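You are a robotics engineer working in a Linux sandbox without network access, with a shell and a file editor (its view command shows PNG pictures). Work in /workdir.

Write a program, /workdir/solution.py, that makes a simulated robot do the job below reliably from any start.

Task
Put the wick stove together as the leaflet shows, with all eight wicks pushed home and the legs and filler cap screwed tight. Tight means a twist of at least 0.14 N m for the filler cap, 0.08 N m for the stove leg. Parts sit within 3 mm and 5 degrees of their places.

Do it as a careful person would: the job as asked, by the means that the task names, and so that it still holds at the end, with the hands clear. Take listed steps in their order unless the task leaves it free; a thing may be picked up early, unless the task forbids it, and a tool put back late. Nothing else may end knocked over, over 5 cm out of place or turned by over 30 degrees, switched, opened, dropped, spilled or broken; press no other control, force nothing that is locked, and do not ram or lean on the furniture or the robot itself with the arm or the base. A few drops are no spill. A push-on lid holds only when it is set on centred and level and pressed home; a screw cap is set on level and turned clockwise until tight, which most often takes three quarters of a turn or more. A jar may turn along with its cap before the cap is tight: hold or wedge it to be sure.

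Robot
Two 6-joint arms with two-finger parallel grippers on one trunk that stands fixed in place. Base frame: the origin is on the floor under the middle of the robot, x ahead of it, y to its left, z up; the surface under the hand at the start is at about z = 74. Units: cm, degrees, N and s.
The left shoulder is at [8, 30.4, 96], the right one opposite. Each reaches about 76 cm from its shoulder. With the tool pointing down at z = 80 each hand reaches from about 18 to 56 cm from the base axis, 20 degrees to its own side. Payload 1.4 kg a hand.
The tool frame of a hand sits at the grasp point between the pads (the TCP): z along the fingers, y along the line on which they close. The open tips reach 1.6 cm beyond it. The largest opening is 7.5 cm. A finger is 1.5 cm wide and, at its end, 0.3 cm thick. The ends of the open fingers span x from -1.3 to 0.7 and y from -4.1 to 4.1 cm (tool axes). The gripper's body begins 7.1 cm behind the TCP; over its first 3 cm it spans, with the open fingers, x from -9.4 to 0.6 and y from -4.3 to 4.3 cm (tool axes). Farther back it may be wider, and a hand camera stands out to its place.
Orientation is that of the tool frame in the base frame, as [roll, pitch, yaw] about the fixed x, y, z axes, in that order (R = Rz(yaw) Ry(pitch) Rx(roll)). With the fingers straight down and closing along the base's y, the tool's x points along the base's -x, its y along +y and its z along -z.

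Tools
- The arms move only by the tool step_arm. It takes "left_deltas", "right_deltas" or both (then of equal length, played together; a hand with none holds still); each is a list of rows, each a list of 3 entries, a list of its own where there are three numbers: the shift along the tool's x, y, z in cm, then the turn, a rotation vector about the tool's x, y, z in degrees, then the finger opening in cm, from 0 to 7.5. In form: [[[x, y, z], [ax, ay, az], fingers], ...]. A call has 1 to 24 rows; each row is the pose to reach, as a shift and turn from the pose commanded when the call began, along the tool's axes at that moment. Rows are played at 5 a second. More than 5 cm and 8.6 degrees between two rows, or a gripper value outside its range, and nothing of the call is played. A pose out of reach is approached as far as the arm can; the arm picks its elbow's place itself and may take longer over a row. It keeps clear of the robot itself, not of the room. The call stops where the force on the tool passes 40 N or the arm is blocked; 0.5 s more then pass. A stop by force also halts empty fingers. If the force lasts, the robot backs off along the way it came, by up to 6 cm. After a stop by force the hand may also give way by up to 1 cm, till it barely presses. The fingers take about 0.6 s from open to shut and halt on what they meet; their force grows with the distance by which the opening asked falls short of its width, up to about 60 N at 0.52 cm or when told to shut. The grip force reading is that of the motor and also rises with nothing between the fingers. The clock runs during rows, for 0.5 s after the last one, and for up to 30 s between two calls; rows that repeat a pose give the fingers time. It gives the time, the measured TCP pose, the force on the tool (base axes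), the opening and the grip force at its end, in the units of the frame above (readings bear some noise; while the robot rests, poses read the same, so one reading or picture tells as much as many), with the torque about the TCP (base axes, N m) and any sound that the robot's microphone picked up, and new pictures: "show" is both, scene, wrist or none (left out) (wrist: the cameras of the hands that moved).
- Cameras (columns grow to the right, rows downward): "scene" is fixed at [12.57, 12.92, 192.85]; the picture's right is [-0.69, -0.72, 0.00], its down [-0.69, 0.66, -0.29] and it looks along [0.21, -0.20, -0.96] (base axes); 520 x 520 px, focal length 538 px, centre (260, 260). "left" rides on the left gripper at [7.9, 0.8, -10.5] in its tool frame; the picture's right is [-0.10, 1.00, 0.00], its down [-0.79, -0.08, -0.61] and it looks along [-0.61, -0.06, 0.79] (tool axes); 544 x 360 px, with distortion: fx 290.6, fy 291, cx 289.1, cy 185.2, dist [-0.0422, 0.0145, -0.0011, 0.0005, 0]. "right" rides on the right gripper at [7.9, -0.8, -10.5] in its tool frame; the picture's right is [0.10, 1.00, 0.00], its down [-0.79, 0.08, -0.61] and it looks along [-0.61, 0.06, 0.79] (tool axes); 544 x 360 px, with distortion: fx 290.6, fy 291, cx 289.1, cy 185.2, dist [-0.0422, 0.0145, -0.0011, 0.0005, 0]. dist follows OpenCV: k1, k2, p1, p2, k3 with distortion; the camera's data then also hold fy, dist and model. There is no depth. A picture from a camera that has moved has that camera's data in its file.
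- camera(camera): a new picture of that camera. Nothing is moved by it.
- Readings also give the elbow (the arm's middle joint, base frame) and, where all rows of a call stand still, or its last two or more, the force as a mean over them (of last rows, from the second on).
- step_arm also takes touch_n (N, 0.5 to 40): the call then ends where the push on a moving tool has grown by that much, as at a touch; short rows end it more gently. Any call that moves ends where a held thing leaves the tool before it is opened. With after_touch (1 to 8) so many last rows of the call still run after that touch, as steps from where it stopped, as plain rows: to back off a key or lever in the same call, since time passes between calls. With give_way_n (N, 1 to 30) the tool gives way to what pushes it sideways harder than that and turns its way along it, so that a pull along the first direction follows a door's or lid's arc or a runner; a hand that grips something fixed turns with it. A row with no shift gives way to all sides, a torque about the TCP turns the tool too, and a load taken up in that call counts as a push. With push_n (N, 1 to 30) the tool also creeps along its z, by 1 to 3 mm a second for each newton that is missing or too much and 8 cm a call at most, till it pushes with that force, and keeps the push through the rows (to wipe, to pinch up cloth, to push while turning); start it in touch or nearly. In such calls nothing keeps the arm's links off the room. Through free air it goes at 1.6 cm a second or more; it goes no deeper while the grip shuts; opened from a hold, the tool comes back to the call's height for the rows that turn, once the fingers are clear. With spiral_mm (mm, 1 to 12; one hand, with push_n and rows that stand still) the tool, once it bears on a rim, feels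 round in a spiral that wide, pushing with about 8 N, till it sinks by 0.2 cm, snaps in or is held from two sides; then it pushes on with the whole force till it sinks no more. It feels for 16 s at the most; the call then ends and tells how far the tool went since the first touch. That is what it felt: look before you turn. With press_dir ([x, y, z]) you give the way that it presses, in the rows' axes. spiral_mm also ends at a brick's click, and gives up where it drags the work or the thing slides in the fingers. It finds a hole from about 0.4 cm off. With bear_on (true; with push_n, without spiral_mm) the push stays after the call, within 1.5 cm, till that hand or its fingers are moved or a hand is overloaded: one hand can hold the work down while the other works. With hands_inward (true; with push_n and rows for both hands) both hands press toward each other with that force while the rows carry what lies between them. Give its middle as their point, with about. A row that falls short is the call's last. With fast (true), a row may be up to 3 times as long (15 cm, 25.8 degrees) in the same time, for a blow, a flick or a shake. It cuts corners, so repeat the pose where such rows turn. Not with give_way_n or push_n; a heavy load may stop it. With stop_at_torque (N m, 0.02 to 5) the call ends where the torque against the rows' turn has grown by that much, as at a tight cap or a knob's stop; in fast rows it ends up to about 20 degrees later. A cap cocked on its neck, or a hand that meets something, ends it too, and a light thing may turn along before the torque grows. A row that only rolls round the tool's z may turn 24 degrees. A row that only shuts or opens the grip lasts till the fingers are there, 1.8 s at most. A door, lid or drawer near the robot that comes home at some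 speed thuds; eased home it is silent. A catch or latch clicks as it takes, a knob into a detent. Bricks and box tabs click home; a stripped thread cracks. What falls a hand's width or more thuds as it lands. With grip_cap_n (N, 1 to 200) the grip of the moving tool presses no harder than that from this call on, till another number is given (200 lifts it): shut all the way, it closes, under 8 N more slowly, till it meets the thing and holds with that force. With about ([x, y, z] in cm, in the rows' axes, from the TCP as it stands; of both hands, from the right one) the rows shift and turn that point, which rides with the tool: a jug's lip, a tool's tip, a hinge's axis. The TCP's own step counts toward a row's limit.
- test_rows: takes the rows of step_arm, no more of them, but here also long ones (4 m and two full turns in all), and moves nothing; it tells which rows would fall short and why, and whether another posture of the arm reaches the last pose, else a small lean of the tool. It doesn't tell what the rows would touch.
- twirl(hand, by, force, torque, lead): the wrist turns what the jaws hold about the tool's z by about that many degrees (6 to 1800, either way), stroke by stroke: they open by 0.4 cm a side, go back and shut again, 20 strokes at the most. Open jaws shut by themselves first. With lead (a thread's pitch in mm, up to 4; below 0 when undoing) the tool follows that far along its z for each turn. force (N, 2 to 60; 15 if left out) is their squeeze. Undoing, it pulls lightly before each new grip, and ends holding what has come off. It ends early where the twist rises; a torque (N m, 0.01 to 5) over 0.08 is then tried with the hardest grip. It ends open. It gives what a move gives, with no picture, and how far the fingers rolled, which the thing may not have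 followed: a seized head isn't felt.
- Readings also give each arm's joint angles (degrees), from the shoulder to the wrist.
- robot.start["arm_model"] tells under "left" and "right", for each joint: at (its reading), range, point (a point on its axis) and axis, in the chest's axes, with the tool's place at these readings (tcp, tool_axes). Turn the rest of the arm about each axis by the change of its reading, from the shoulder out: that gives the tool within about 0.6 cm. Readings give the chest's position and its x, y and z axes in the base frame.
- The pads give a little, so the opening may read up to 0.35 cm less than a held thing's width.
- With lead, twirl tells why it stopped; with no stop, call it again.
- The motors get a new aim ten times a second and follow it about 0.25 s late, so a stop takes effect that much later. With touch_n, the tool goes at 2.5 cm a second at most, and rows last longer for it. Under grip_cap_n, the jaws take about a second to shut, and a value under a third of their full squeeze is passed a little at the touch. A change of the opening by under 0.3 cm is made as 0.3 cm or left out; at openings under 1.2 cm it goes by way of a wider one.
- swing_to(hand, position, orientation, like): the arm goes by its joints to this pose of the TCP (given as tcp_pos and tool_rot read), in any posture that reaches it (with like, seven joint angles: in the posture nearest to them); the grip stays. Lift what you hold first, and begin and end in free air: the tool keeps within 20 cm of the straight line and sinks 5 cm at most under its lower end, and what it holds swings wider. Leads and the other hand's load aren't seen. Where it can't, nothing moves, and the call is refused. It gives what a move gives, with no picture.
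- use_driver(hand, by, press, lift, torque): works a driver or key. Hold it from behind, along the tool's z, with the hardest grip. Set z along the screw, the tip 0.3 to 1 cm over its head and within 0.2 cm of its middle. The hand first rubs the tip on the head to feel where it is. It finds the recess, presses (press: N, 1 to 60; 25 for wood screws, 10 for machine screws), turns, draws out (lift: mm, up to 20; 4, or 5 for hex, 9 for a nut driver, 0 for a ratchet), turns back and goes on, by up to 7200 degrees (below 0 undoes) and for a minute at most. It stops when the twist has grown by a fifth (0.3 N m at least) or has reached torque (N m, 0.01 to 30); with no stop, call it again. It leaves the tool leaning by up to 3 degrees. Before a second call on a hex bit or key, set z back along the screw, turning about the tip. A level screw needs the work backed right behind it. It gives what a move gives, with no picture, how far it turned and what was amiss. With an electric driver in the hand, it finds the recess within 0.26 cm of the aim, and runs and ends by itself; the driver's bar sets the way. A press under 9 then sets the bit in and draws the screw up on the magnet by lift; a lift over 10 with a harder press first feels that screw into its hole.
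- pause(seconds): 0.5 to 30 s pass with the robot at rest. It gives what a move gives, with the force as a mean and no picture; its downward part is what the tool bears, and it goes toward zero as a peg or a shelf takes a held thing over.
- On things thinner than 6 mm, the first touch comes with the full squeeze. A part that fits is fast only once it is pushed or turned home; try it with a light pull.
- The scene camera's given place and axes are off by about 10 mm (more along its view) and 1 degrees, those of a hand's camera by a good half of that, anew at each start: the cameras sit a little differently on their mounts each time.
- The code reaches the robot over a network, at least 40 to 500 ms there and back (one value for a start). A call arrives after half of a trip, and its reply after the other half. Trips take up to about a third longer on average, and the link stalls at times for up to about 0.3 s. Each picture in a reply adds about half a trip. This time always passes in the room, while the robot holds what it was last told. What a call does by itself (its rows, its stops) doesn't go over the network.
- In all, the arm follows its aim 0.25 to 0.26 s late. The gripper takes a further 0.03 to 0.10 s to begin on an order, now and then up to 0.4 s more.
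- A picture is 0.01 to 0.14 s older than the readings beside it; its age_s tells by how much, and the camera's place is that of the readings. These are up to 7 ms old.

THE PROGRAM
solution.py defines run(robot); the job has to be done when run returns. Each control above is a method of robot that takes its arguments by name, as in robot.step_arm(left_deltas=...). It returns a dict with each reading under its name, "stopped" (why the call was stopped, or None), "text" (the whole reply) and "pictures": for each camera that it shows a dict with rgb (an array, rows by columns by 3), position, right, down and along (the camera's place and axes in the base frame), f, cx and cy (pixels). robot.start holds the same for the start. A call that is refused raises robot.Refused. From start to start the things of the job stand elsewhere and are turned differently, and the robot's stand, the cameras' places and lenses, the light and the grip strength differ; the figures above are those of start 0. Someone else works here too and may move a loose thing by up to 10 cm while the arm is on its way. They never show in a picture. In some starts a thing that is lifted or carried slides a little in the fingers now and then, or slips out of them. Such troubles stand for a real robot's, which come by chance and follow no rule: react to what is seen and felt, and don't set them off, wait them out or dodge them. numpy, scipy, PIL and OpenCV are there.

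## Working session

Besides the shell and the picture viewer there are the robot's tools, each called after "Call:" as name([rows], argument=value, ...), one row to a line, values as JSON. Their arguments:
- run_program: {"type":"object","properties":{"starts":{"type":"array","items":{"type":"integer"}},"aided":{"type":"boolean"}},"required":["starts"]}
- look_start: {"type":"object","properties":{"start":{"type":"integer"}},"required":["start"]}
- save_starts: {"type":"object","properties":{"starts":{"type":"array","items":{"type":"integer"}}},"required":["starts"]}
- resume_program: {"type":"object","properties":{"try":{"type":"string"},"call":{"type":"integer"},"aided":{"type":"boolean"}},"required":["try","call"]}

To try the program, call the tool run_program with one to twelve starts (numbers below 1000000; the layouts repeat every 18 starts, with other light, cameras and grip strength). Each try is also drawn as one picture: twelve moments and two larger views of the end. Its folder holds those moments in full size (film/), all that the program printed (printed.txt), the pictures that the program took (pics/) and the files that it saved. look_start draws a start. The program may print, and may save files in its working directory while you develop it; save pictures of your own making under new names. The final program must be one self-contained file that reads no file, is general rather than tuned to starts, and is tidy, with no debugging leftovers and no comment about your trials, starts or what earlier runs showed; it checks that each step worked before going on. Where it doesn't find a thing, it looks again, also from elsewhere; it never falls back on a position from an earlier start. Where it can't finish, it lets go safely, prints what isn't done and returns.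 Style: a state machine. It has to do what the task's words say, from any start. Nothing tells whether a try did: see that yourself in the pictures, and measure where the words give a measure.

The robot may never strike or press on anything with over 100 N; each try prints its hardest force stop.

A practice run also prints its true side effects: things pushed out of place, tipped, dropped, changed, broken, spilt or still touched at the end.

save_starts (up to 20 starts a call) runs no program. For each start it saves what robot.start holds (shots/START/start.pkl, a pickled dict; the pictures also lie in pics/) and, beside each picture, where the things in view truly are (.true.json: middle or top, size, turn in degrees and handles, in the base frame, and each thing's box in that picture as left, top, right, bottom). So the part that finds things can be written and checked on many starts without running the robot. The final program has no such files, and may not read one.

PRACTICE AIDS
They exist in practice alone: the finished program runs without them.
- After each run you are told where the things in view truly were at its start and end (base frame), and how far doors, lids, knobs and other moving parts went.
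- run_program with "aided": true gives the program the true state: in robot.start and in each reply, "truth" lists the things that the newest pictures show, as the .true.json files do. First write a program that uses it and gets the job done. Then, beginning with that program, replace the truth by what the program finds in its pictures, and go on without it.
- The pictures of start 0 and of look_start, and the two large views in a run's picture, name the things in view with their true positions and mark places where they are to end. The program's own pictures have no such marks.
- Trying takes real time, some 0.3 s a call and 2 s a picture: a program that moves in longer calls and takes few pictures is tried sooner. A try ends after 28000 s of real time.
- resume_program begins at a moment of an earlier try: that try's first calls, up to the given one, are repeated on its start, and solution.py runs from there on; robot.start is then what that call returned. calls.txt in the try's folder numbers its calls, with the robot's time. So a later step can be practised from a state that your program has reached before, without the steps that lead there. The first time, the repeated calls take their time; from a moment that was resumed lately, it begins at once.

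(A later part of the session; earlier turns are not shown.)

```bash
cd /workdir && cat src/60_assembly.py
```

```text
# ---------------------------------------------------------------------------------------------
# The assembly, as a state machine
# ---------------------------------------------------------------------------------------------

PATIENCE = 12  # how often things may go wrong on the way to one seat


class Seat:
    """A part's place on the tank, and the way into it as heights above that place.

    mouths: where the part meets a tight spot. set_on: where it stands before it is pushed or screwed home.
    """

    def __init__(self, kind, T, mouths, set_on=0.0, torque=0.0):
        self.kind, self.T, self.mouths, self.set_on, self.torque = kind, T, mouths, set_on, torque
        self.entry, self.thing = mouths[0] + 1.7, None


def leaflet_seats():
    """All seats, in the order of the leaflet."""
    def at(point, z):
        return pose((point[0], point[1], z))

    return ([Seat(CAP, at(NECK, TANK_TOP), [1.05], 0.48, 0.25)]
            + [Seat(WICK, at(tube, WICK_FOOT), [8.0], 6.5) for tube in TUBES]
            + [Seat(NARROW, pose(7.5 * UP), [4.9, 2.5]), Seat(SPREADER, pose(13.95 * UP), [0.65]),
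               Seat(WIDE, pose(6.45 * UP), [10.0, 5.95, 3.55]), Seat(CASING, pose(5.55 * UP), [10.7, 0.85])]
            + [Seat(LEG, at(stud, TANK_TOP), [1.18], 0.33, 0.15) for stud in STUDS]
            + [Seat(RING, pose(RING_FOOT * UP), [1.1])]
            + [Seat(REST, raised(slot, RING_FOOT + 0.33), [0.86]) for slot in SLOTS])


class Assembly(Worker):
    """Each state is a method that returns the next state, or raises Trouble."""

    def __init__(self, link):
        super().__init__(link)
        self.seats, self.seat, self.job, self.troubles = leaflet_seats(), None, None, 0
        self.surveyed = False
        self.moves = 0  # stopovers in a row

    def open_seats(self):
        return [seat for seat in self.seats if seat.thing is None]

    def goal(self, height=0.0):
        """The pose of the part in hand, a height above its seat."""
        return raised(self.tank.T @ self.job.in_tank, height)

    def start(self):
        self.survey()
        self.surveyed, self.troubles = True, 0
        return self.arrange

    def arrange(self):
        """Brings a far tank within reach, after moving any part that stands in its way."""
        self.job = None
        if self.way_in() < 3:
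            return self.choose
        track = [Thing(TANK, shifted(self.tank.T, (-d, 0, 0))) for d in np.linspace(2, self.way_in(), 3)]
        for thing in [t for kind in COUNTS for t in self.loose(kind)]:
            room = norm((track[-1].place - thing.place)[:2]) - thing.kind.radius
            if self.level(thing.place) == TABLE and room < 10.7:
                with self.supposing(*track):
                    spots = self.free_spots(thing, 1, self.hands)
                if spots and self.troubles < 3:
                    self.job = self.plan([thing], pose(spots[0][:3, 3]))
                    self.job.direct = False
                    return self.pick_up
        self.draw_tank_near()
        return self.choose

    def choose(self):
        """Takes the next seat of the leaflet; of several alike, the farthest."""
        self.job, self.troubles, self.moves, self.failures = None, 0, 0, []
        if not self.open_seats():
            return self.finish
        alike = [seat for seat in self.open_seats() if seat.kind is self.open_seats()[0].kind]
        source = np.mean([t.place for t in self.loose(alike[0].kind)] or [self.tank.place], 0)
        shoulder = arm_root(self.nearest_hand(source).side)
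        self.seat = max(alike, key=lambda seat: norm(apply(self.tank.T, seat.T[:3, 3]) - shoulder))
        return self.fetch

    def fetch(self):
        seat, self.job = self.seat, None
        if not self.loose(seat.kind):
            self.search(seat.kind, self.tank.place, self.homes(seat.kind))
        if any(map(on_edge, self.loose(seat.kind))):
            return self.lay_flat
        things = sorted(self.loose(seat.kind), key=lambda thing: norm(thing.place - self.tank.place))
        things = things[:1 if self.on_stove(things[0]) else 3]
        self.job = self.plan(things, self.tank.T @ seat.T, seat)
        self.job.in_tank = inverse(self.tank.T) @ self.job.goal
        return self.pick_up

    def lay_flat(self):
        """Tips over a pan rest that has come to stand on its edge, if a second look shows it so."""
        thing = next(filter(on_edge, self.things))
        self.things.remove(thing)
        if not self.bears_out(thing):
            raise Trouble("the pan rest is not where it was")
        if on_edge(thing):
            self.tip_over(thing)
            if on_edge(self.find_again(thing)):
                raise Trouble("the pan rest does not lie down")
        return self.fetch

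    def pick_up(self):
        job = self.job
        self.failures.append((job.hand, job.thing.kind, job.start @ job.grip.T))
        self.locate(job)
        self.grasp(job)
        self.failures.pop()
        job.hand.glide([drawn_back(job.hand.tool, self.lift_for(job.thing))], 1.5, 1.0)
        return self.carry if job.direct else self.stop_over

    def stop_over(self):
        job = self.job
        self.put_down(job)
        self.moves += 1
        if self.moves > 3:
            self.failures.append((job.hand, job.thing.kind, job.goal @ job.grip.T))
            raise Trouble(f"the {job.thing.kind.name} gets no nearer to its place")
        return self.fetch if self.seat else self.arrange

    def carry(self):
        seat, hand = self.seat, self.job.hand
        tools = [self.goal(height) @ inverse(hand.hold) for height in (seat.mouths[-1], seat.entry + 1, 0)]
        if seat.torque:
            tools += [about(self.goal()[:3, 3], rot_z(a)) @ tools[-1] for a in (-65, -30, 30, 65)]
        part = np.vstack([seat.kind.hull[::1 + len(seat.kind.hull) // 12], seat.kind.halo])
        marks = apply(self.tank.T, [polar(7, a, max(7, seat.T[2, 3])) for a in range(0, 360, 60)])
        self.work_site = np.vstack([apply(self.goal(seat.mouths[-1] + HOVER), part), marks]), tools
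        self.move(hand, self.goal(seat.entry) @ inverse(hand.hold))
        self.watch(hand, anew=self.job.setbacks > 0)
        return self.insert

    def insert(self):
        """Brings the part past each tight spot, and lets it down."""
        seat, job, hand = self.seat, self.job, self.job.hand
        for height, lower in zip(seat.mouths, [h + HOVER for h in seat.mouths[1:]] + [seat.set_on]):
            tool = raised(self.thread(hand, self.goal(height), height - seat.set_on), lower - height)
            left = self.lower(hand, tool, 0.25 * (lower == seat.set_on))
            if left > 0.45 and seat.kind is not WICK:
                raise Trouble(f"the {seat.kind.name} does not go down")
        job.thing.T, job.depth = tool @ hand.hold, seat.set_on + left
        return self.fasten if seat.torque else self.press if seat.set_on else self.release

    def press(self):
        self.job.depth = max(0, self.push_home(self.job.hand, self.job.depth))
        self.job.hand.check_load()
        if self.job.depth > 3.5:
            raise Trouble(f"the {self.seat.kind.name} has gone past its tube")
        return self.release

    def fasten(self):
        self.screw(self.job, self.seat.torque)
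        self.job.depth = 0
        return self.release

    def release(self):
        job = self.job
        self.let_go(job.hand, job.grip.opening, job.thing.kind.height - job.grip.T[2, 3] + 3.2)
        job.thing.T = self.goal()
        return self.inspect

    def inspect(self):
        """Makes sure that the part sits where it belongs. One that came tight after many turns does."""
        seat, job, thing = self.seat, self.job, self.job.thing
        self.follow_stove(self.other(job.hand))
        if job.turned < 600 and not self.sits_right():
            self.watch(job.hand, anew=True)
            if not self.sits_right():
                raise Trouble(f"the {seat.kind.name} does not sit right")
        thing.T, thing.fitted, seat.thing = self.goal(), True, thing
        return self.choose

    def sits_right(self):
        seat, job, thing = self.seat, self.job, self.job.thing
        thing.T = self.goal(job.depth or 0.0)
        seen = self.sight(thing, job.hand)
        thing.lost = seen is None
        if thing.lost:
            return False
        aside, height, lean = offset(seat.kind, seen, self.goal())
        thing.T, job.depth = seen, max(0.0, height) if seat.set_on and aside < 1.0 else None
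        return aside < 0.6 and height + seat.kind.radius * sind(lean) < 0.4 and lean < 6

    def regrip(self):
        """Takes hold again of a part that is on its seat but not yet home."""
        job = self.job
        self.move(job.hand, ready_pose(self.seat.kind, job.grip, self.goal(job.depth)))
        self.follow_stove(job.hand)
        job.thing.T, job.hand.asked = self.goal(job.depth), job.grip.opening
        self.grasp(job)
        return self.fasten if self.seat.torque else self.press

    def recover(self):
        """Gets the hands free of what went wrong, finds what was lost, and takes the step up again."""
        job, self.moves = self.job, 0
        if not self.surveyed:
            return self.start
        if not self.open_seats():
            return self.finish
        if job and job.hand.load:
            return self.try_again
        if job:
            self.let_go(job.hand, job.grip.opening, 4.0)
        if job and norm((job.hand.tool[:3, 3] - self.tank.place)[:2]) < 15:
            self.follow_stove(self.other(job.hand))
        if job and job.turned > 360:  # the thread has taken, so the part is still on its seat
            job.depth, job.thing.lost = 0.1, False
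        if job and job.depth is not None and job.thing.lost:
            self.sits_right()
        if job and job.depth is not None and self.seat.set_on and not job.thing.lost:
            return self.regrip
        self.job = None
        for thing in [t for t in self.things if t.lost]:
            self.find_again(thing)
        return self.fetch if self.seat else self.arrange

    def try_again(self):
        """Lifts the part in hand off the stove for a new try. After the second, it is put down for another grip."""
        job = self.job
        job.setbacks, job.depth, job.turned = job.setbacks + 1, None, 0
        if job.direct and self.on_stove(job.thing):
            here, rise = job.hand.tool, self.goal(self.seat.entry)[2, 3] - job.thing.place[2]
            job.hand.follow([raised(here, max(1.5, rise))], 1.0)
            if self.seat.set_on and job.hand.force[2] < -10:  # the part is fast on the stove
                job.hand.follow([here], 0.5)
                return self.release
            self.follow_stove(self.other(job.hand))
        if job.setbacks > 1:
            self.failures.append((job.hand, job.thing.kind, job.goal @ job.grip.T))
            self.divert()
        return self.carry if job.direct else self.stop_over

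    def divert(self):
        """Sends the part in hand to a free place instead of its goal, if there is one."""
        goal = self.place_aside(self.job)
        if goal is not None:
            self.job.goal, self.job.direct = goal, False
        return goal is not None

    def give_up(self):
        """Puts down what is held, where that can be done."""
        if self.job and self.job.hand.load:
            if not self.divert():
                self.job.goal = self.job.start
            self.put_down(self.job)
        return self.finish

    def finish(self):
        for hand in self.hands:
            if hand.load or hand.asked == 0:
                self.let_go(hand, hand.opening + 1.5, 4.0)
        for hand in sorted(self.hands, key=lambda hand: -norm(hand.tool[:3, 3] - (45, 0, TABLE))):
            self.park(hand)

    def work(self, state):
        last_resorts = iter([self.give_up, self.give_up, self.finish, self.finish])
        while state:
            try:
                state = state()
            except (Trouble, ValueError, cv2.error) as trouble:
                print(f"{state.__name__}: {trouble}")
                self.troubles += 3 if isinstance(trouble, NotFound) else 1
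                state = self.recover if self.troubles <= PATIENCE else next(last_resorts, None)
        left = [seat.kind.name for seat in self.open_seats()]
        print("Not fitted: " + ", ".join(left) if left else "The stove is put together.")


def run(robot):
    assembly = Assembly(Link(robot))
    assembly.work(assembly.start)
```

View /tmp/a220.png

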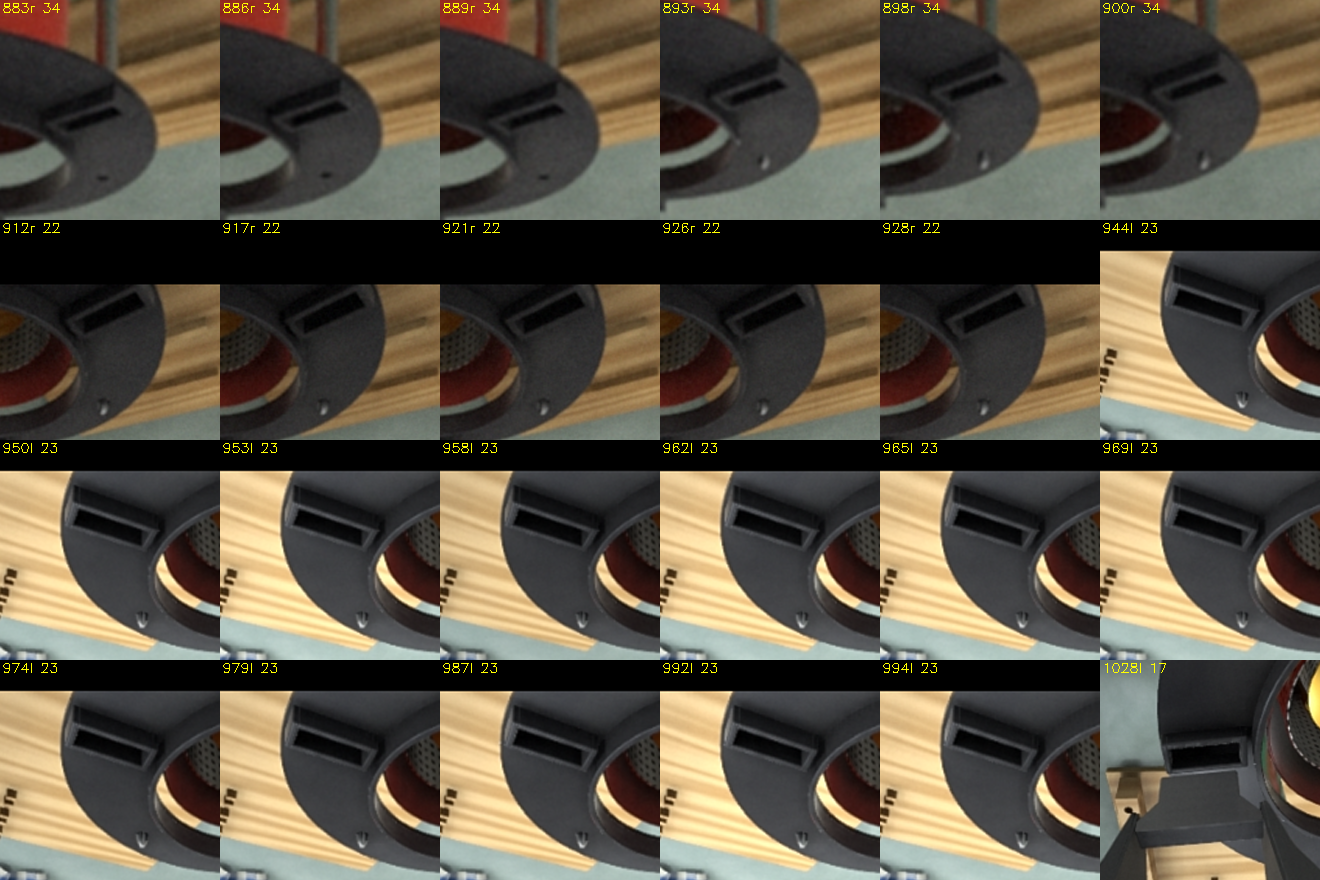

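```bash
cd /workdir && ls runs/043_start223/pics | sort -n | tail -4;  ls runs/043_start220/pics | sort -n | tail -2; OUT=/tmp/a223.png python3 dev/around.py 043_start223 49.1 9.3 93 1120 3000 13 60
```

```text
1025_right.json
1025_right.png
1026_left.json
1026_left.png
1380_right.json
1380_right.png
0Traceback (most recent call last):
  File "/workdir/dev/around.py", line 19, in <module>
    cv2.imwrite(os.environ.get('OUT','/tmp/a.png'),np.vstack([np.hstack(tiles[i:i+6]) for i in range(0,len(tiles),6)]))
                                                   ~~~~~~~~~^^^^^^^^^^^^^^^^^^^^^^^^^^^^^^^^^^^^^^^^^^^^^^^^^^^^^^^^^^
    return _nx.concatenate(arrs, 0, dtype=dtype, casting=casting)
           ~~~~~~~~~~~~~~~^^^^^^^^^^^^^^^^^^^^^^^^^^^^^^^^^^^^^^^
ValueError: need at least one array to concatenate
```

```bash
cd /workdir && OUT=/tmp/a223.png python3 dev/around.py 043_start223 49.1 9.3 93 1005 3000 13 60; OUT=/tmp/a220.png python3 dev/around.py 043_start220 33.3 11.8 94 1025 1130 6 45
```

```text
11
41
```

View /tmp/a220.png

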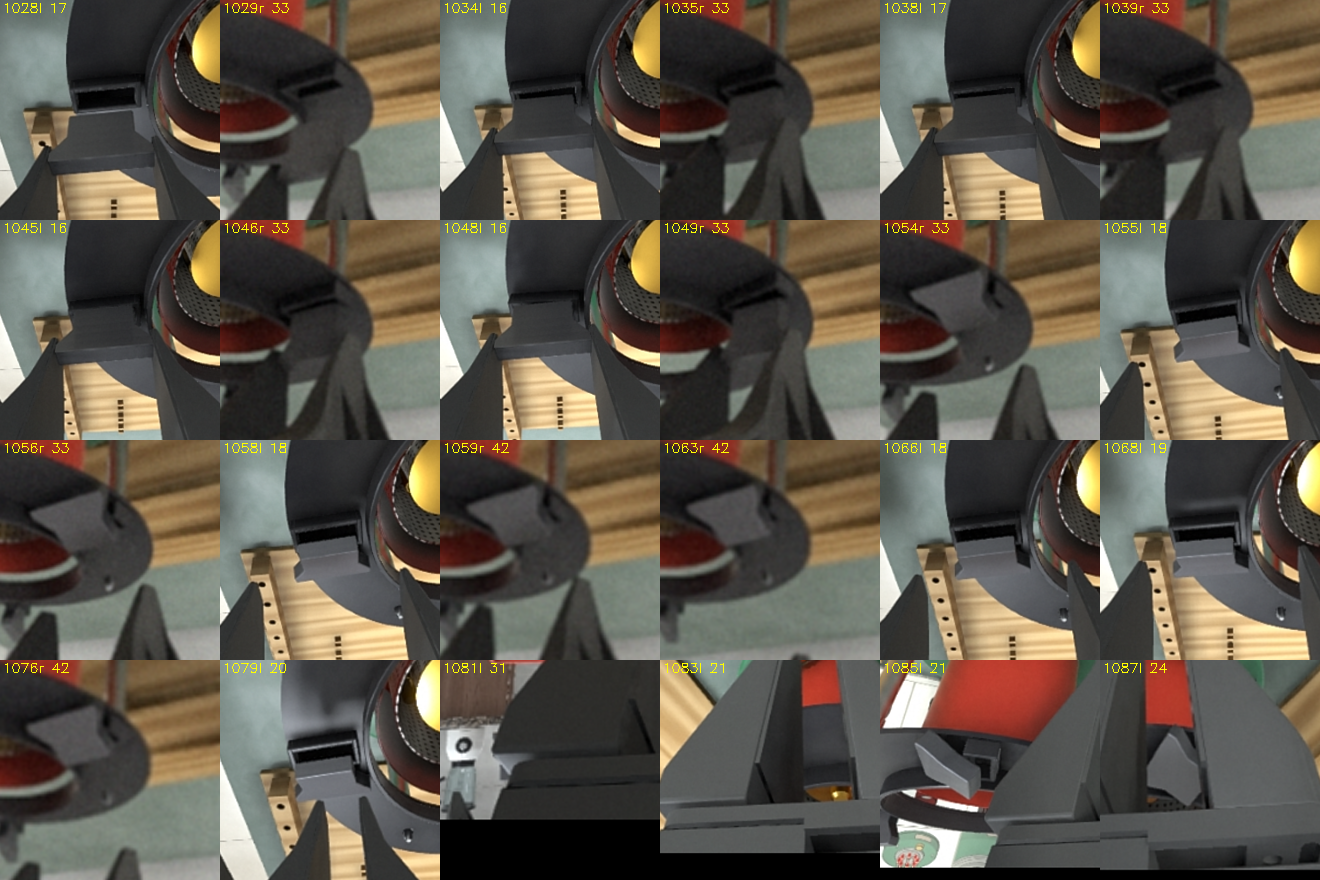

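View /tmp/a223.png

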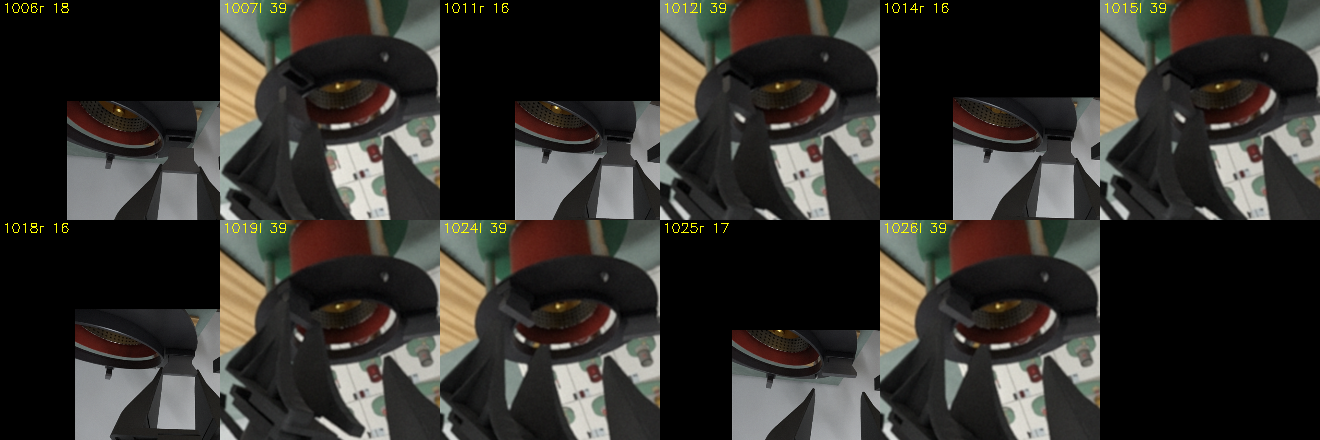

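```bash
cd /workdir && python3 - <<'E'
import cv2,numpy as np
a=[cv2.imread(f'runs/043_start223/pics/{n}.png') for n in ('1025_right','1026_left')]
g=lambda im:(255*(im/255.)**0.6).astype(np.uint8)
top=np.hstack([g(x) for x in a])
b=[cv2.imread(f'runs/043_start220/pics/{n}.png') for n in ('1038_left','1045_left','1048_left','1055_left')]
b=[cv2.resize(g(x)[100:270,170:400],(272,201),interpolation=cv2.INTER_CUBIC) for x in b]
cv2.imwrite('/tmp/b.png',np.vstack([top,np.hstack(b)]))
E
sed -n 1,400p src/50_handling.py
```

```text
# ---------------------------------------------------------------------------------------------
# Picking up, steering and screwing
# ---------------------------------------------------------------------------------------------


STOPOVER = 12.0  # the price of putting a thing down to grip it anew
STROKE = 130  # the longest turn of the hand in screwing
HANDY_TANK = 47.0  # how far ahead the tank may stand for all its seats to be in easy reach
SLIDING = (1.2, 0.25, 1.2, 1.5, 20.0, 1.5)  # how a thing may shift and turn between the pads
HOVER, PROBE = 0.5, 0.7  # how far above a tight spot a thing is lined up, and how deep it is tried
PECKS = [(0.0, 0)] + [(radius, angle) for radius in (0.22, 0.44) for angle in (0, 180, 60, 240, 120, 300)]


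class Plan:
    """Which hand takes a thing how, and the thing's poses (of all that are alike) at both ends."""

    def __init__(self, thing, starts, goals):
        """The cheapest of the ways to hold the thing that both ends have in common."""
        self.thing, self.price, self.direct = thing, np.inf, True
        self.depth, self.turned, self.setbacks = None, 0, 0  # how far the thing has got
        for hand, grip in filter(goals.get, starts):
            (first, start), (last, goal) = starts[hand, grip], goals[hand, grip]
            if first + last + grip.cost < self.price:
                self.hand, self.grip, self.start, self.goal = hand, grip, start, goal
                self.price = first + last + grip.cost


def offset(kind, T, goal):
    """How far a part's foot is from a goal: sideways, upwards, and in degrees."""
    off = inverse(goal) @ T
    angle = tilt(off) if kind.round else min(gap(off, turn)[1] for turn in kind.turns)
    return norm(off[:2, 3]), off[2, 3], angle


def drawn_back(tool, by):
    """A tool pose moved as steeply up as may be at right angles to the fingers' closing."""
    return shifted(tool, by * unit(UP - tool[:3, 1] * np.clip(tool[2, 1], -0.6, 0.6)))


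def closes_level(kind, grip, T, lenience=1.0):
    """Whether the fingers close level enough on a part at a pose; on a thin wall that matters least."""
    slope = 0.8 if grip.width < 0.5 else 0.2 if kind.round and not grip.rough else 0.52
    return abs((T @ inverse(grip.hold))[2, 1]) < lenience * slope


def ready_pose(kind, grip, T):
    """From where the tool comes to a grip: from above or, for a wall, from before the part's mouth."""
    tool, free = T @ grip.T, kind.height - grip.T[2, 3] + 2.9
    if grip.width < 0.5:
        return shifted(tool, free * T[:3, 2])
    return drawn_back(tool, free if tilt(T) < 45 else kind.lying[2, 3] + 2.6)


class Worker(Looker):
    """The room, with the skills that all steps share."""

    def __init__(self, link):
        super().__init__(link)
        self.work_site = None  # points that the watching hand must see, and tool poses that it must leave free
        self.failures = []  # hands, kinds of part and tool poses that have not worked

    # Planning

    def plan(self, things, goal, seat=None):
        """The first move on the cheapest way to bring one of the things to the goal, which may be a seat."""
        kind = things[0].kind
        holds = list(itertools.product(self.hands, kind.grips))
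        goals = self.ways(things[0], goal, holds, seat.entry if seat else 3.0, seat)
        starts = {thing: self.ways(thing, self.surfaced(thing), holds, self.lift_for(thing)) for thing in things}
        best = self.first_move(starts, holds, goals)
        for thing in things:
            if best.price == np.inf:
                rough = self.ways(thing, self.surfaced(thing), itertools.product(self.hands, kind.rough_grips), 3.0)
                handiest = sorted(rough, key=lambda hold: rough[hold][0] + hold[1].cost)[:8]
                more = [(hand, grip) for _, grip in handiest for hand in self.hands]
                best = self.first_move({thing: starts[thing] | rough}, holds + more, goals)
        if best.price == np.inf:
            things[0].lost = True
            raise Trouble(f"no hand can bring the {kind.name} to its place")
        return best

    def first_move(self, starts, holds, goals):
        """The best plan from the things' starts, straight to the goal or by way of one or two stopovers."""
        plans = [Plan(thing, start, goals) for thing, start in starts.items()]
        some = plans[0].thing if len(plans) == 1 else copy.copy(plans[0].thing)
        if any(starts.values()) and min(plan.price for plan in plans) > STOPOVER + 5:
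            stops = [(self.ways(some, T, holds, 3.0), price) for T, price in self.stopovers(some)]
            last = [price + Plan(None, stop, goals).price for stop, price in stops]
            for (stop, price), direct in zip(stops, last):
                onward = min([direct] + [price + Plan(None, stop, b).price + end for (b, _), end in zip(stops, last)])
                for thing, start in starts.items():
                    plans.append(Plan(thing, start, stop))
                    plans[-1].price, plans[-1].direct = plans[-1].price + onward, False
        return min(plans, key=lambda plan: plan.price)

    def place_aside(self, plan):
        """The handiest pose in which the held thing can be put down."""
        options = [(extra + price, goal) for T, extra in self.stopovers(plan.thing)
                   for price, goal in self.ways(plan.thing, T, [(plan.hand, plan.grip)], 3.0).values()]
        return min(options, key=lambda option: option[0])[1] if options else None

    def ways(self, thing, T, holds, rise, seat=None):
        """For each hand and grip that can hold the thing at a pose: a price, and the best of all poses alike."""
        ways, poses = {}, thing.kind.alike(T)
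        for hand, grip in holds:
            best = np.inf
            for bound, k in sorted((strain(hand, P @ grip.T, grip.rough), k) for k, P in enumerate(poses)):
                price = self.price(hand, thing, grip, poses[k], rise, seat) if bound < best else np.inf
                if price < best:
                    best, ways[hand, grip] = price, (price, poses[k])
        return ways

    def price(self, hand, thing, grip, T, rise, seat):
        """How awkward and cramped it is to hold the thing so and raise it, and to see and swing it on a seat."""
        if not closes_level(thing.kind, grip, T):
            return np.inf
        tools = [drawn_back(T @ grip.T, height) for height in (0, 0.5, rise / 2, rise)]
        tools += [ready_pose(thing.kind, grip, T)] * bool(tilt(T) > 10)
        price = max(strain(hand, tool, grip.rough) for tool in tools) + self.mistrust(hand, thing.kind, tools[0])
        if price < np.inf:
            tight, room = (self.clearance(hand, some, grip.opening, [thing], other_arm=False, snug=grip.rough)
                           for some in (tools[:1], tools[1:]))
            fits = min(tight, room) > (-0.3 if grip.rough else 0.1)
            price += max(0, 4 - 4 * room, 10 - 30 * room) if fits else np.inf
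        if seat:
            price += grip.cost_at_seat + 6 * max(0, T[2, 3] + 3.5 - apply(tools[0], hand.mount[:3, 3])[2])
        if price < np.inf and seat and seat.torque:
            low, high = self.swing(hand, thing, tools[0], T[:3, 3], grip.opening, 15)
            price += 3 * (STROKE / (high - low) - 1) if high - low >= 30 else np.inf
            price += 10 * self.hidden(hand, tools[0], apply(raised(T, 2), thing.kind.halo), [thing])
        return price

    def mistrust(self, hand, kind, tool):
        """The price of gripping a part much as in tries that have failed."""
        likeness = [1 - np.dot(gap(tool, T), (1 / 12, 1 / 50)) for h, k, T in self.failures if (h, k) == (hand, kind)]
        return 8 * np.clip(likeness, 0, 1).sum()

    def free_spots(self, thing, count, hands, posture=np.eye(4)):
        """Level poses for a thing with nothing else near it, roomy and handy for the hands first.

        The thing has the posture as seen along the first hand's line of reach.
        """
        kind, others, spots = thing.kind, self.standing([thing]), []
        half = max(0.0, kind.height - kind.radius) / 2 * posture[:3, 2] * (1, 1, 0)
        front = max(board.place[0] for board in self.boards) - 15 + kind.radius
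        for margin, aside, stride in ((3.0, 32, 5), (2.0, 42, 4), (1.0, 42, 3), (0.0, 42, 3)):
            places = self.ground(self.tank.place, self.tank.place[0] - front, 8, aside)[::stride, ::stride]
            poses = np.array([pose(place, rot_z(bearing(hands[0].side, place))) for place in places.reshape(-1, 3)])
            for r in np.arange(kind.radius + margin, 0, -1.0):
                for middle in np.linspace(-half, half, 1 + int(1.5 * norm(half))):
                    ring = middle + [polar(r, a, 0.7) for a in range(0, 360, 20)]
                    probes = poses[:, None, :3, 3] + ring @ poses[:, :3, :3].transpose(0, 2, 1)
                    room = self.distance(probes.reshape(-1, 3), others).reshape(probes.shape[:2])
                    poses = poses[((room > 0.6) & (self.level(probes) == poses[:, 2, 3:])).all(1)]
            reach = np.max([np.abs(norm(poses[:, :2, 3] - arm_root(hand.side)[:2]) - 40) for hand in hands], 0)
            for T in poses[np.argsort(reach)]:
                if len(spots) < count and all(gap(T, spot)[0] > 8 for spot in spots):
                    spots.append(T)
            if len(spots) >= min(count, 2):
                break
        return [spot @ posture for spot in spots]

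    def stopovers(self, thing):
        """Poses in which a part may be put down for a new grip, each with its price."""
        kind = thing.kind
        spots = self.free_spots(thing, 5, self.hands) if kind is not WICK else []
        stops = [(pose(T[:3, 3], rot_z(a)), STOPOVER) for T in spots for a in range(0, 1 if kind.round else 180, 30)]
        if kind.rough_grips and any(tilt(other.T) > 45 for other in self.loose(kind)) or kind is WICK:
            for hand, turn in itertools.product(self.hands, range(0, 180 if kind.reversible else 360, 45)):
                spots = self.free_spots(thing, 3 if turn % 180 == 90 else 1, [hand], pose(R=rot_z(turn)) @ kind.lying)
                stops += [(T, 1.2 * STOPOVER) for T in spots]
        return stops

    def swing(self, hand, thing, tool, axis, opening, step):
        """The angles between which the tool can swing round an upright axis, at most a stroke apart."""
        def free(angle):
            T = about(axis, rot_z(angle)) @ tool
            return (strain(hand, T) < np.inf
                    and self.clearance(hand, [T], opening, [thing], other_arm=False) > 0.15)

        ends, ways = {-step: 0, step: 0}, [-step, step]
        while ways and ends[step] - ends[-step] + step <= STROKE:
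            way = ways.pop(0)
            if free(ends[way] + way):
                ends[way] += way
                ways.append(way)
        return ends[-step], ends[step]

    def on_stove(self, thing):
        return norm((thing.place - self.tank.place)[:2]) < 10

    def lift_for(self, thing):
        """How far a thing must come up to be free of what it stands in."""
        if self.on_stove(thing):
            return max(3.0, 1.0 + max(t.place[2] + t.kind.height for t in self.things if t.fitted) - thing.place[2])
        return 4.5 if thing.kind in (WICK, LEG) else 3.0

    # Picking up and letting go

    def make_way(self, hand, tools):
        """Parks the other hand unless it is well clear of this one at the tool poses."""
        other = self.other(hand)
        balls = np.stack([arm_balls(hand.side, T, WIDEST) for T in tools])
        if arms_apart(balls, arm_balls(other.side, other.tool, other.opening)) < 4:
            self.park(other)

    def move(self, hand, goal, within=0.3):
        """Travels to the goal, and has the other hand make way if need be."""
        self.make_way(hand, [goal])
        path = self.route(hand, goal)
        if path is None:
            self.park(self.other(hand))
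        self.travel(hand, goal, within, path)

    def locate(self, plan):
        """Looks at the thing from just above, or else from near there, till its pose is sure."""
        thing, hand, grip = plan.thing, plan.hand, plan.grip
        thing.T, hand.asked, misses = plan.start, grip.opening, 0
        self.make_way(hand, [thing.T @ grip.T])
        for look in itertools.count():
            self.move(hand, self.vantage(hand, thing, ready_pose(thing.kind, grip, thing.T), 0.4 * misses))
            before = thing.T
            if not self.look_at(thing, hand):
                thing.T, misses = before, misses + 1
            elif not self.can_grip(plan):
                raise Trouble(f"the {thing.kind.name} cannot be gripped that way")
            elif look >= 3 or np.dot(gap(before @ grip.T, thing.T @ grip.T), (1, 0.15)) < 0.7:
                return
            if misses == 2:
                thing.lost = True
                self.blanks.append((thing.kind, thing.middle))
                raise Trouble(f"the {thing.kind.name} is not where it was")

    def can_grip(self, plan):
        hand, tool = plan.hand, self.surfaced(plan.thing) @ plan.grip.T
        return (hand.joints_for(tool)[1] > -2 and closes_level(plan.thing.kind, plan.grip, plan.thing.T, 1.3)
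                and self.clearance(hand, [tool], plan.grip.opening, [plan.thing], snug=True) > -0.5)

    def grasp(self, plan):
        thing, hand, grip = plan.thing, plan.hand, plan.grip
        above, tool = ready_pose(thing.kind, grip, thing.T), thing.T @ grip.T
        if gap(hand.tool, above)[0] > 1.5:
            hand.asked += 1.2 * (self.clearance(hand, [tool], grip.opening + 1.2, [thing]) > 0.2)
            self.move(hand, above)
        hand.glide([between(above, tool, 0.15), tool], 1.0, 0.15)
        width = hand.grip(0)
        if not max(0.05, grip.width - 0.45) < width < grip.width + grip.slack + 0.45:
            thing.lost = True
            raise Trouble(f"the fingers missed the {thing.kind.name}")
        thing.T = tool @ grip.hold
        hand.load, hand.hold, hand.held_width = thing, inverse(hand.tool) @ thing.T, width
        hand.hold[1, 3], hand.sure_hold = grip.hold[1, 3], hand.hold

    @staticmethod
    def let_go(hand, opening, rise):
        here, hand.load = hand.tool, None
        hand.relax()
        hand.grip(opening)
        hand.follow([raised(here, rise)], 1.5)

    def put_down(self, plan):
        """Sets the held thing down on a level surface."""
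        hand, thing, tool = plan.hand, plan.thing, plan.goal @ plan.grip.T
        self.move(hand, drawn_back(tool, 4.5 if thing.kind is WICK else 2.5))
        match([hand.shot()], [thing], [0.4, 0.05, 0.4, 1, 5, 5], 0.75, 6, hand.tool, 14,
              others=self.scenery(hand, [thing]))
        hand.hold = inverse(hand.tool) @ thing.T
        down = (tool @ hand.hold)[:3, :3] @ plan.goal[2, :3]
        goal = pose(plan.goal[:3, 3], turn_onto(unit(down), UP) @ (tool @ hand.hold)[:3, :3])
        hand.glide([raised(goal @ inverse(hand.hold), 1.8)], 1.0, 0.25)
        self.lower(hand, goal @ inverse(hand.hold), 0.5)
        self.let_go(hand, plan.grip.opening, 3.5)
        thing.T = goal

    def tip_over(self, thing):
        """Pushes a pan rest over with the shut fingers, to the side where it has room."""
        foot, options = np.array([*thing.middle[:2], self.level(thing.middle)]), []
        for way in np.outer((1, -1), unit(thing.T[:3, 1] * (1, 1, 0))):
            fallen = about(foot + 0.4 * way, from_rotvec(90 * np.cross(UP, way))) @ thing.T
            bed = np.array([foot + 2.6 * way + polar(r, a, 0.8) for r in (2, 4) for a in range(0, 360, 30)])
            unfit = np.mean((self.distance(bed, self.standing([thing])) < 0.5) | (self.level(bed) != foot[2])
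                            | (bed[:, 0] < self.table_edge() + 2))
            for hand, turn, pitch in itertools.product(self.hands, range(-60, 61, 10), PITCHES):
                R = tool_rotation(bearing(hand.side, foot) + turn, pitch)
                start, end = (pose(thing.middle + 0.5 * UP + d * way - 1.6 * R[:, 2], R) for d in (-2.5, 1.0))
                price = max(strain(hand, T) for T in (raised(start, 2.5), start, end)) + abs(pitch) / 20 + 30 * unfit
                if price < np.inf and min(self.clearance(hand, [start], 0, other_arm=False),
                                          self.clearance(hand, [end], 0, [thing], other_arm=False)) > 0.2:
                    options.append((price, hand, start, end, fallen))
        if not options:
            raise Trouble("no hand can tip the pan rest over")
        _, hand, start, end, fallen = min(options, key=lambda option: option[0])
        hand.grip(0)
        self.move(hand, raised(start, 2.5))
        hand.glide([start, end], 0.6, 0.5)
        thing.T = fallen
        hand.follow([raised(end, 4.0)], 1.5)

    def way_in(self):
        """How far the tank should come nearer, without passing the table's edge."""
        return self.tank.place[0] - max(HANDY_TANK, self.table_edge() + 11)

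    def draw_tank_near(self):
        """Pulls a far tank in by its neck, as far as the way is free."""
        tank, rim = self.tank, np.array([polar(10, a, 0.8) for a in range(90, 271, 10)])

        def run(angle):
            steps = np.arange(0.0, self.way_in(), 0.5)
            gaps = [self.distance(tank.place + rim + polar(d, angle), self.standing([tank])).min() for d in steps]
            return 0.5 * len(list(itertools.takewhile(lambda room: room > min(0.7, gaps[0] - 0.1), gaps)))

        angle = max((180, 172, 188, 164, 196), key=run)
        if run(angle) < 3:
            return
        neck, way = Thing(TANK_NECK, tank.T @ pose(NECK - UP)), polar(run(angle), angle)
        holds = list(itertools.product(self.hands, TANK_NECK.grips))
        self.things.remove(tank)
        plan = Plan(neck, *(self.ways(neck, T, holds, 3.0) for T in (neck.T, shifted(neck.T, way))))
        self.things.append(tank)
        if plan.price < np.inf:
            hand, tool = plan.hand, plan.start @ plan.grip.T
            hand.asked = plan.grip.opening
            self.move(hand, raised(tool, 3.0))
            self.follow_stove(hand)
            tool = shifted(tool, apply(tank.T, NECK - UP) - neck.place)
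            hand.glide([raised(tool, 2.0), tool], 1.0, 0.15)
            hand.grip(0)
            before = hand.tool
            hand.follow([shifted(tool, way)], 0.8, rest=2)
            tank.T = shifted(tank.T, (hand.tool - before)[:3, 3] * (1, 1, 0))
            self.let_go(hand, plan.grip.opening, 5.0)
            self.find_stove(hand)

    # Steering by eye

    def watch(self, hand, anew=False):
        """Sets the other hand to see the work from the side, across the line of sight from this hand."""
        watcher, (points, tools) = self.other(hand), self.work_site
        middle, distance = points.mean(0), 20 + 0.7 * np.ptp(points, axis=0).max()
        balls = np.stack([arm_balls(hand.side, T, hand.opening + 2) for T in tools])
        eye = apply(tools[0], hand.mount[:3, 3])

        def cost(T):
            room = arms_apart(balls, arm_balls(watcher.side, T, WIDEST))
            camera = apply(T, watcher.mount[:3, 3])
            crossing = abs(sind(heading(middle - camera) - heading(middle - eye)))
            clutter = np.mean(self.leaflet.cast(camera, unit(points - camera))[1] == PAPER)
            stale = anew and gap(T, watcher.tool)[0] < 8
            return 6 * (1 - crossing) + max(0, 7 - room) + 4 * clutter + 3 * stale if room > 4 else np.inf

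        watcher.asked = WIDEST
        views = self.viewpoints(watcher, points, [hand.load], distance, 50, cost)
        best = list(itertools.islice(views, 1))
        near_best = best and np.dot(gap(best[0], watcher.tool), (1, 0.15)) <= 9
        if anew or not near_best or cost(watcher.tool) > cost(best[0]) + 1:
            self.go_to_any(watcher, itertools.chain(best, views))

    def two_views(self, hand):
        """Shots of the work from the hand and from the watching hand, set right by the stove."""
        own = self.anchored(hand)[0]
        for loose in (1.0, 1.5, 2.0):
            side, anchored = self.anchored(self.other(hand), loose)
            if anchored:
                return [own, side]
            self.watch(hand, anew=True)
        raise Trouble("the stove is not where it was")

    def sight(self, thing, hand):
        """Where the cameras see a thing in or under a hand, in relation to the stove; None if they do not."""
        shots = self.two_views(hand)
        tool = shots[0].T @ inverse(hand.mount)
        others = [t for t in self.things if t.shape and t is not thing] + gripper_bodies(tool, hand.opening)
        lean, pivot = (1.5, pose(tool[:3, 3])) if hand.load else (0.5, pose(thing.middle))
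        usual = np.array([0.25, 0.25, 0.25, lean, lean, FLAT if thing.kind.round else 1.5])
        last, sure = (tool @ hand.hold, tool @ hand.sure_hold) if hand.load else (thing.T, thing.T)
        ahead = unit(tool[:3, 3] - shots[0].eye)
        guesses = [(0.85, shifted(sure, d * ahead), usual, pivot, 1) for d in (0, -0.55, 0.55, -1.1, 1.1)]
        guesses += [(0.72, last, usual, pivot, 3), (0.6, last, 3.5 * usual, pivot, 3)]
        guesses += [(0.6, last, SLIDING, tool, 12)] * bool(hand.load)
        best, seen, slid = 0.0, None, False
        for k, (enough, T, spread, frame, tries) in enumerate(guesses):
            if best > enough:
                break
            body, near = Body(thing.shape, T), spread is usual
            jumps = (14 if thing.kind is LEG else 8, 0) if near else (28, 10)
            outcome = match(shots, [body], spread, 0.7, tries, frame, jumps, others=others)
            if outcome.good(max(0.45, best + (0.04 if near else 0.1)), 5 if hand.load and near else 12):
                best, seen, slid = outcome.agreement, body.T, k > 0
        if seen is not None and hand.load:
            hand.hold = inverse(tool) @ seen
            hand.sure_hold = hand.hold if slid else hand.sure_hold
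            thing.T = hand.tool @ hand.hold
        return seen

    def pose_to_bring(self, hand, goal):
        """Looks at the held thing. Gives the tool pose that brings it to the goal, and the way left."""
        thing = hand.load
        seen = self.sight(thing, hand)
        hand.check_load()
        if seen is None:
```

View /tmp/b.png

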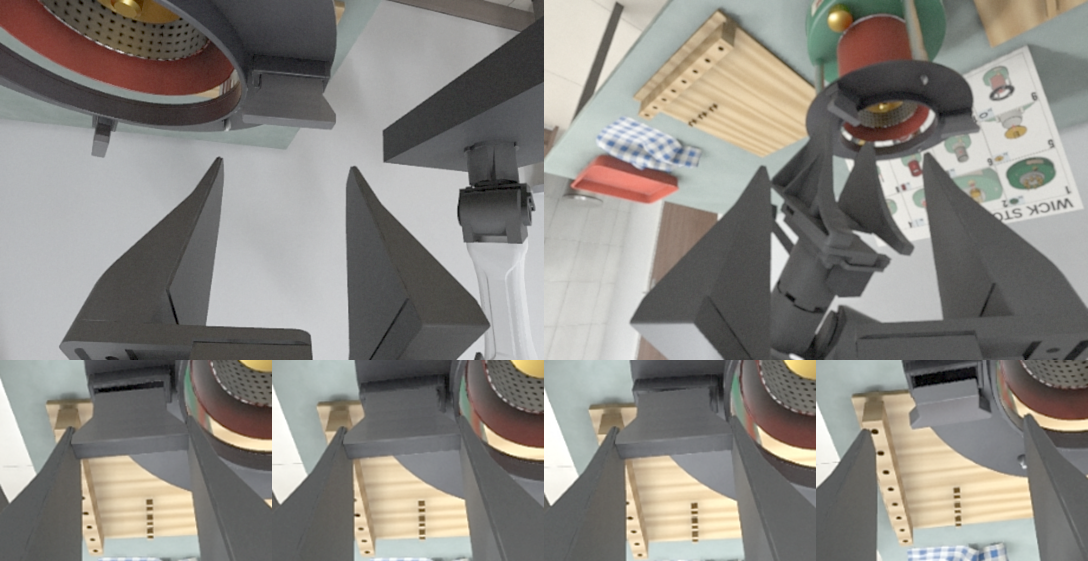

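```bash
cd /workdir && sed -n 400,520p src/50_handling.py; grep -n "REST\b" src/*.py | head -40
```

```text
        if seen is None:
            raise Trouble(f"the {thing.kind.name} is not seen in the fingers")
        if thing.kind.round:
            goal = pose(goal[:3, 3], turn_onto(seen[:3, 2], goal[:3, 2]) @ seen[:3, :3])
        return goal @ inverse(seen) @ hand.tool, offset(thing.kind, seen, goal)

    def steer(self, hand, goal, within):
        """Brings the held thing to the goal by eye. Gives the tool's pose for that."""
        for _ in range(4):
            tool, (aside, height, angle) = self.pose_to_bring(hand, goal)
            if aside < within and abs(height) < 0.6 and angle < 1.5:
                break
            hand.glide([raised(tool, max(0, min(height, 0.8))), tool], 1.0, 0.15)
        hand.settle(tool, 0.15)
        return tool

    def thread(self, hand, mouth, depth):
        """Brings the held thing past a tight spot, which it meets at the pose mouth, a depth above its seat.

        A thing that catches there is lifted and tried a little aside. Gives the tool's pose at the mouth.
        """
        unsure = heading(mouth[:3, 3] - apply(self.other(hand).tool, self.other(hand).mount[:3, 3]))
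        allowed = 0.27 + max(0.0, PROBE - depth)
        for radius, angle in PECKS:
            aim = shifted(mouth, polar(radius, unsure + angle))
            deep = raised(self.steer(hand, raised(aim, HOVER), 0.2), -HOVER - PROBE)
            self.feel_in(hand, deep, allowed)
            for harder in (False, True):
                if harder:
                    hand.settle(hand.braced(raised(deep, -0.4)), 0.15, 0.3)
                short = hand.tool[2, 3] - deep[2, 3]
                upright, (aside, height, lean) = self.pose_to_bring(hand, raised(mouth, -PROBE))
                if short < allowed and aside < 0.6 and height + hand.load.kind.radius * sind(lean) < allowed + 0.15:
                    return raised(upright, PROBE)
                if height > PROBE - 0.05 or aside > 0.6:
                    break
            hand.follow([raised(deep, PROBE + HOVER + 0.2)], 1.0)
        raise Trouble(f"the {hand.load.kind.name} does not go in")

    @staticmethod
    def feel_in(hand, deep, allowed):
        """Lowers the tool to a pose. A short thing that stays too high is rubbed round in widening circles."""
        hand.settle(deep, 0.15, 0.3)
        pressed = hand.braced(deep)
        for radius in (0.3, 0.45, 0.6):
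            if hand.load.kind.height < 8 and hand.tool[2, 3] > deep[2, 3] + allowed + 0.05:
                hand.rub(pressed, radius)

    @staticmethod
    def lower(hand, end, beyond):
        """Lets the held thing down to the tool pose, and tells what is left of the way."""
        hand.follow([raised(end, -beyond)], step=0.5, rest=1, touch_n=16)
        hand.check_load()
        return hand.tool[2, 3] - end[2, 3]

    @staticmethod
    def push_home(hand, depth):
        """Works the held thing down a tube, with a wiggle against binding. Tells what is left of the depth."""
        end, left = raised(hand.tool, -depth), [np.inf, np.inf, depth]
        while True:
            stopped = hand.settle(hand.braced(raised(end, max(left[-1] - 1.5, -0.7))), 0.3)
            left.append(hand.tool[2, 3] - end[2, 3])
            home = left[-1] < 0.1 and left[-2] < 0.8 or left[-2] < 0.4
            if stopped or home or hand.force[2] > 28 or left[-4] - left[-1] < 0.15:
                return left[-1]

    # Screwing

    def screw(self, plan, torque):
        """Turns the held thing clockwise, stroke by stroke, till fresh grips turn it no further.

        A stroke that ends at the torque is followed by a firmer one, in which the fingers may slide.
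        """
        hand, thing, grip = plan.hand, plan.thing, plan.grip
        start, axis = raised(thing.T @ grip.T, -0.15), thing.place
        low, high = self.swing(hand, thing, start, axis, grip.opening, 5)
        hand.load, stops, firm = None, 0, False

        def arc(a, b, tool=start):
            return [about(axis, rot_z(x)) @ tool for x in np.linspace(a, b, 16)[1:]]

        hand.follow(arc(0, low, raised(hand.tool, -0.3)), stop_at_torque=2 * torque)
        angle = heading((hand.tool @ inverse(start))[:3, 0])
        plan.turned -= angle
        for _ in range(2000 // max(30, int(high - low)) + 4):
            hand.grip(grip.opening)
            back = min(high, max(angle, low + 45)) if stops else high
            hand.follow(arc(angle, back), turn=24, fast=True)
            hand.grip(0)
            quick = plan.turned + back - low < 900 and not stops
            stopped = hand.follow(arc(back, low), turn=18 if quick else 4 if stops else 8, fast=quick,
                                  stop_at_torque=torque * (2 if firm else 1))
            if abs(hand.opening - grip.width) > 0.45 or stopped and "torque" not in stopped:
                raise Trouble(f"the fingers lost the {thing.kind.name}")
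            angle = heading((hand.tool @ inverse(start))[:3, 0])
            plan.turned += back - angle
            stops, firm = stops + 1 if stopped else stops * firm, bool(stopped)
            if stopped and stops >= 3 and back - angle < 30:
                return
        hand.load, hand.hold = thing, grip.hold
        raise Trouble(f"the {thing.kind.name} does not come tight")
src/20_vision.py:223:            self.maps[FINGER] = cv2.resize(free, self.size, interpolation=cv2.INTER_NEAREST)
src/25_parts.py:272:REST = Kind("pan rest", rest_shape(IRON), Solid(boxes=[((-1.5, -0.43, 0), (1.5, 0.43, 2)),
src/25_parts.py:278:COUNTS = {CASING: 1, WIDE: 1, NARROW: 1, SPREADER: 1, WICK: 8, LEG: 3, RING: 1, CAP: 1, REST: 3}
src/25_parts.py:294:    REST: [Sketch(REST.guises[1], (0, 0, 3.03), LIT, 0.21, range(0, 180, 15)),
src/25_parts.py:295:           Sketch(REST.guises[1], (0, 0.43, 1.5), LIT, 0.23, range(0, 360, 20), REST.lying)]}
src/25_parts.py:302:    REST: [Sketch(REST.guises[1], (0, 0.43, 1.5), CAST, 0.23, range(0, 360, 20), REST.lying),
src/25_parts.py:303:           Sketch(REST.guises[1], (-1.5, 0, 1.2), LIT, 0.21, range(0, 360, 15), REST.resting(rot_y(74))),
src/25_parts.py:304:           Sketch(REST.guises[1], (0, 0, 0), LIT, 0.21, range(0, 180, 15), REST.resting(rot_y(180)))]}
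src/40_looking.py:35:    return thing.kind is REST and tilt(thing.T) > 45 and abs(thing.T[2, 1]) < 0.5
src/40_looking.py:261:        if thing.kind in COUNTS and (thing.kind is not REST or len(shots) == 1):
src/40_looking.py:347:        if thing.kind is REST:
src/40_looking.py:358:            return (edges + 2 * iron_overlap(shot, Body(REST.guises[1], guess.T), others)) / 3 - 0.08 * on_edge(guess)
src/40_looking.py:363:        for sketch in itertools.takewhile(lambda _: best < 0.85, SKETCHES[REST] + FALLEN[REST]):
src/40_looking.py:368:                guess = Thing(REST, shifted(sketch.postures[k], places.reshape(-1, 3)[scores[k].argmax()]))
src/40_looking.py:371:                    best, thing.T = score, min(REST.alike(guess.T), key=lambda T: gap(T, before)[1])
src/40_looking.py:438:            if attempt == 2 or not any(self.missing(kind) for kind in COUNTS if kind is not REST):
src/60_assembly.py:30:            + [Seat(REST, raised(slot, RING_FOOT + 0.33), [0.86]) for slot in SLOTS])
```

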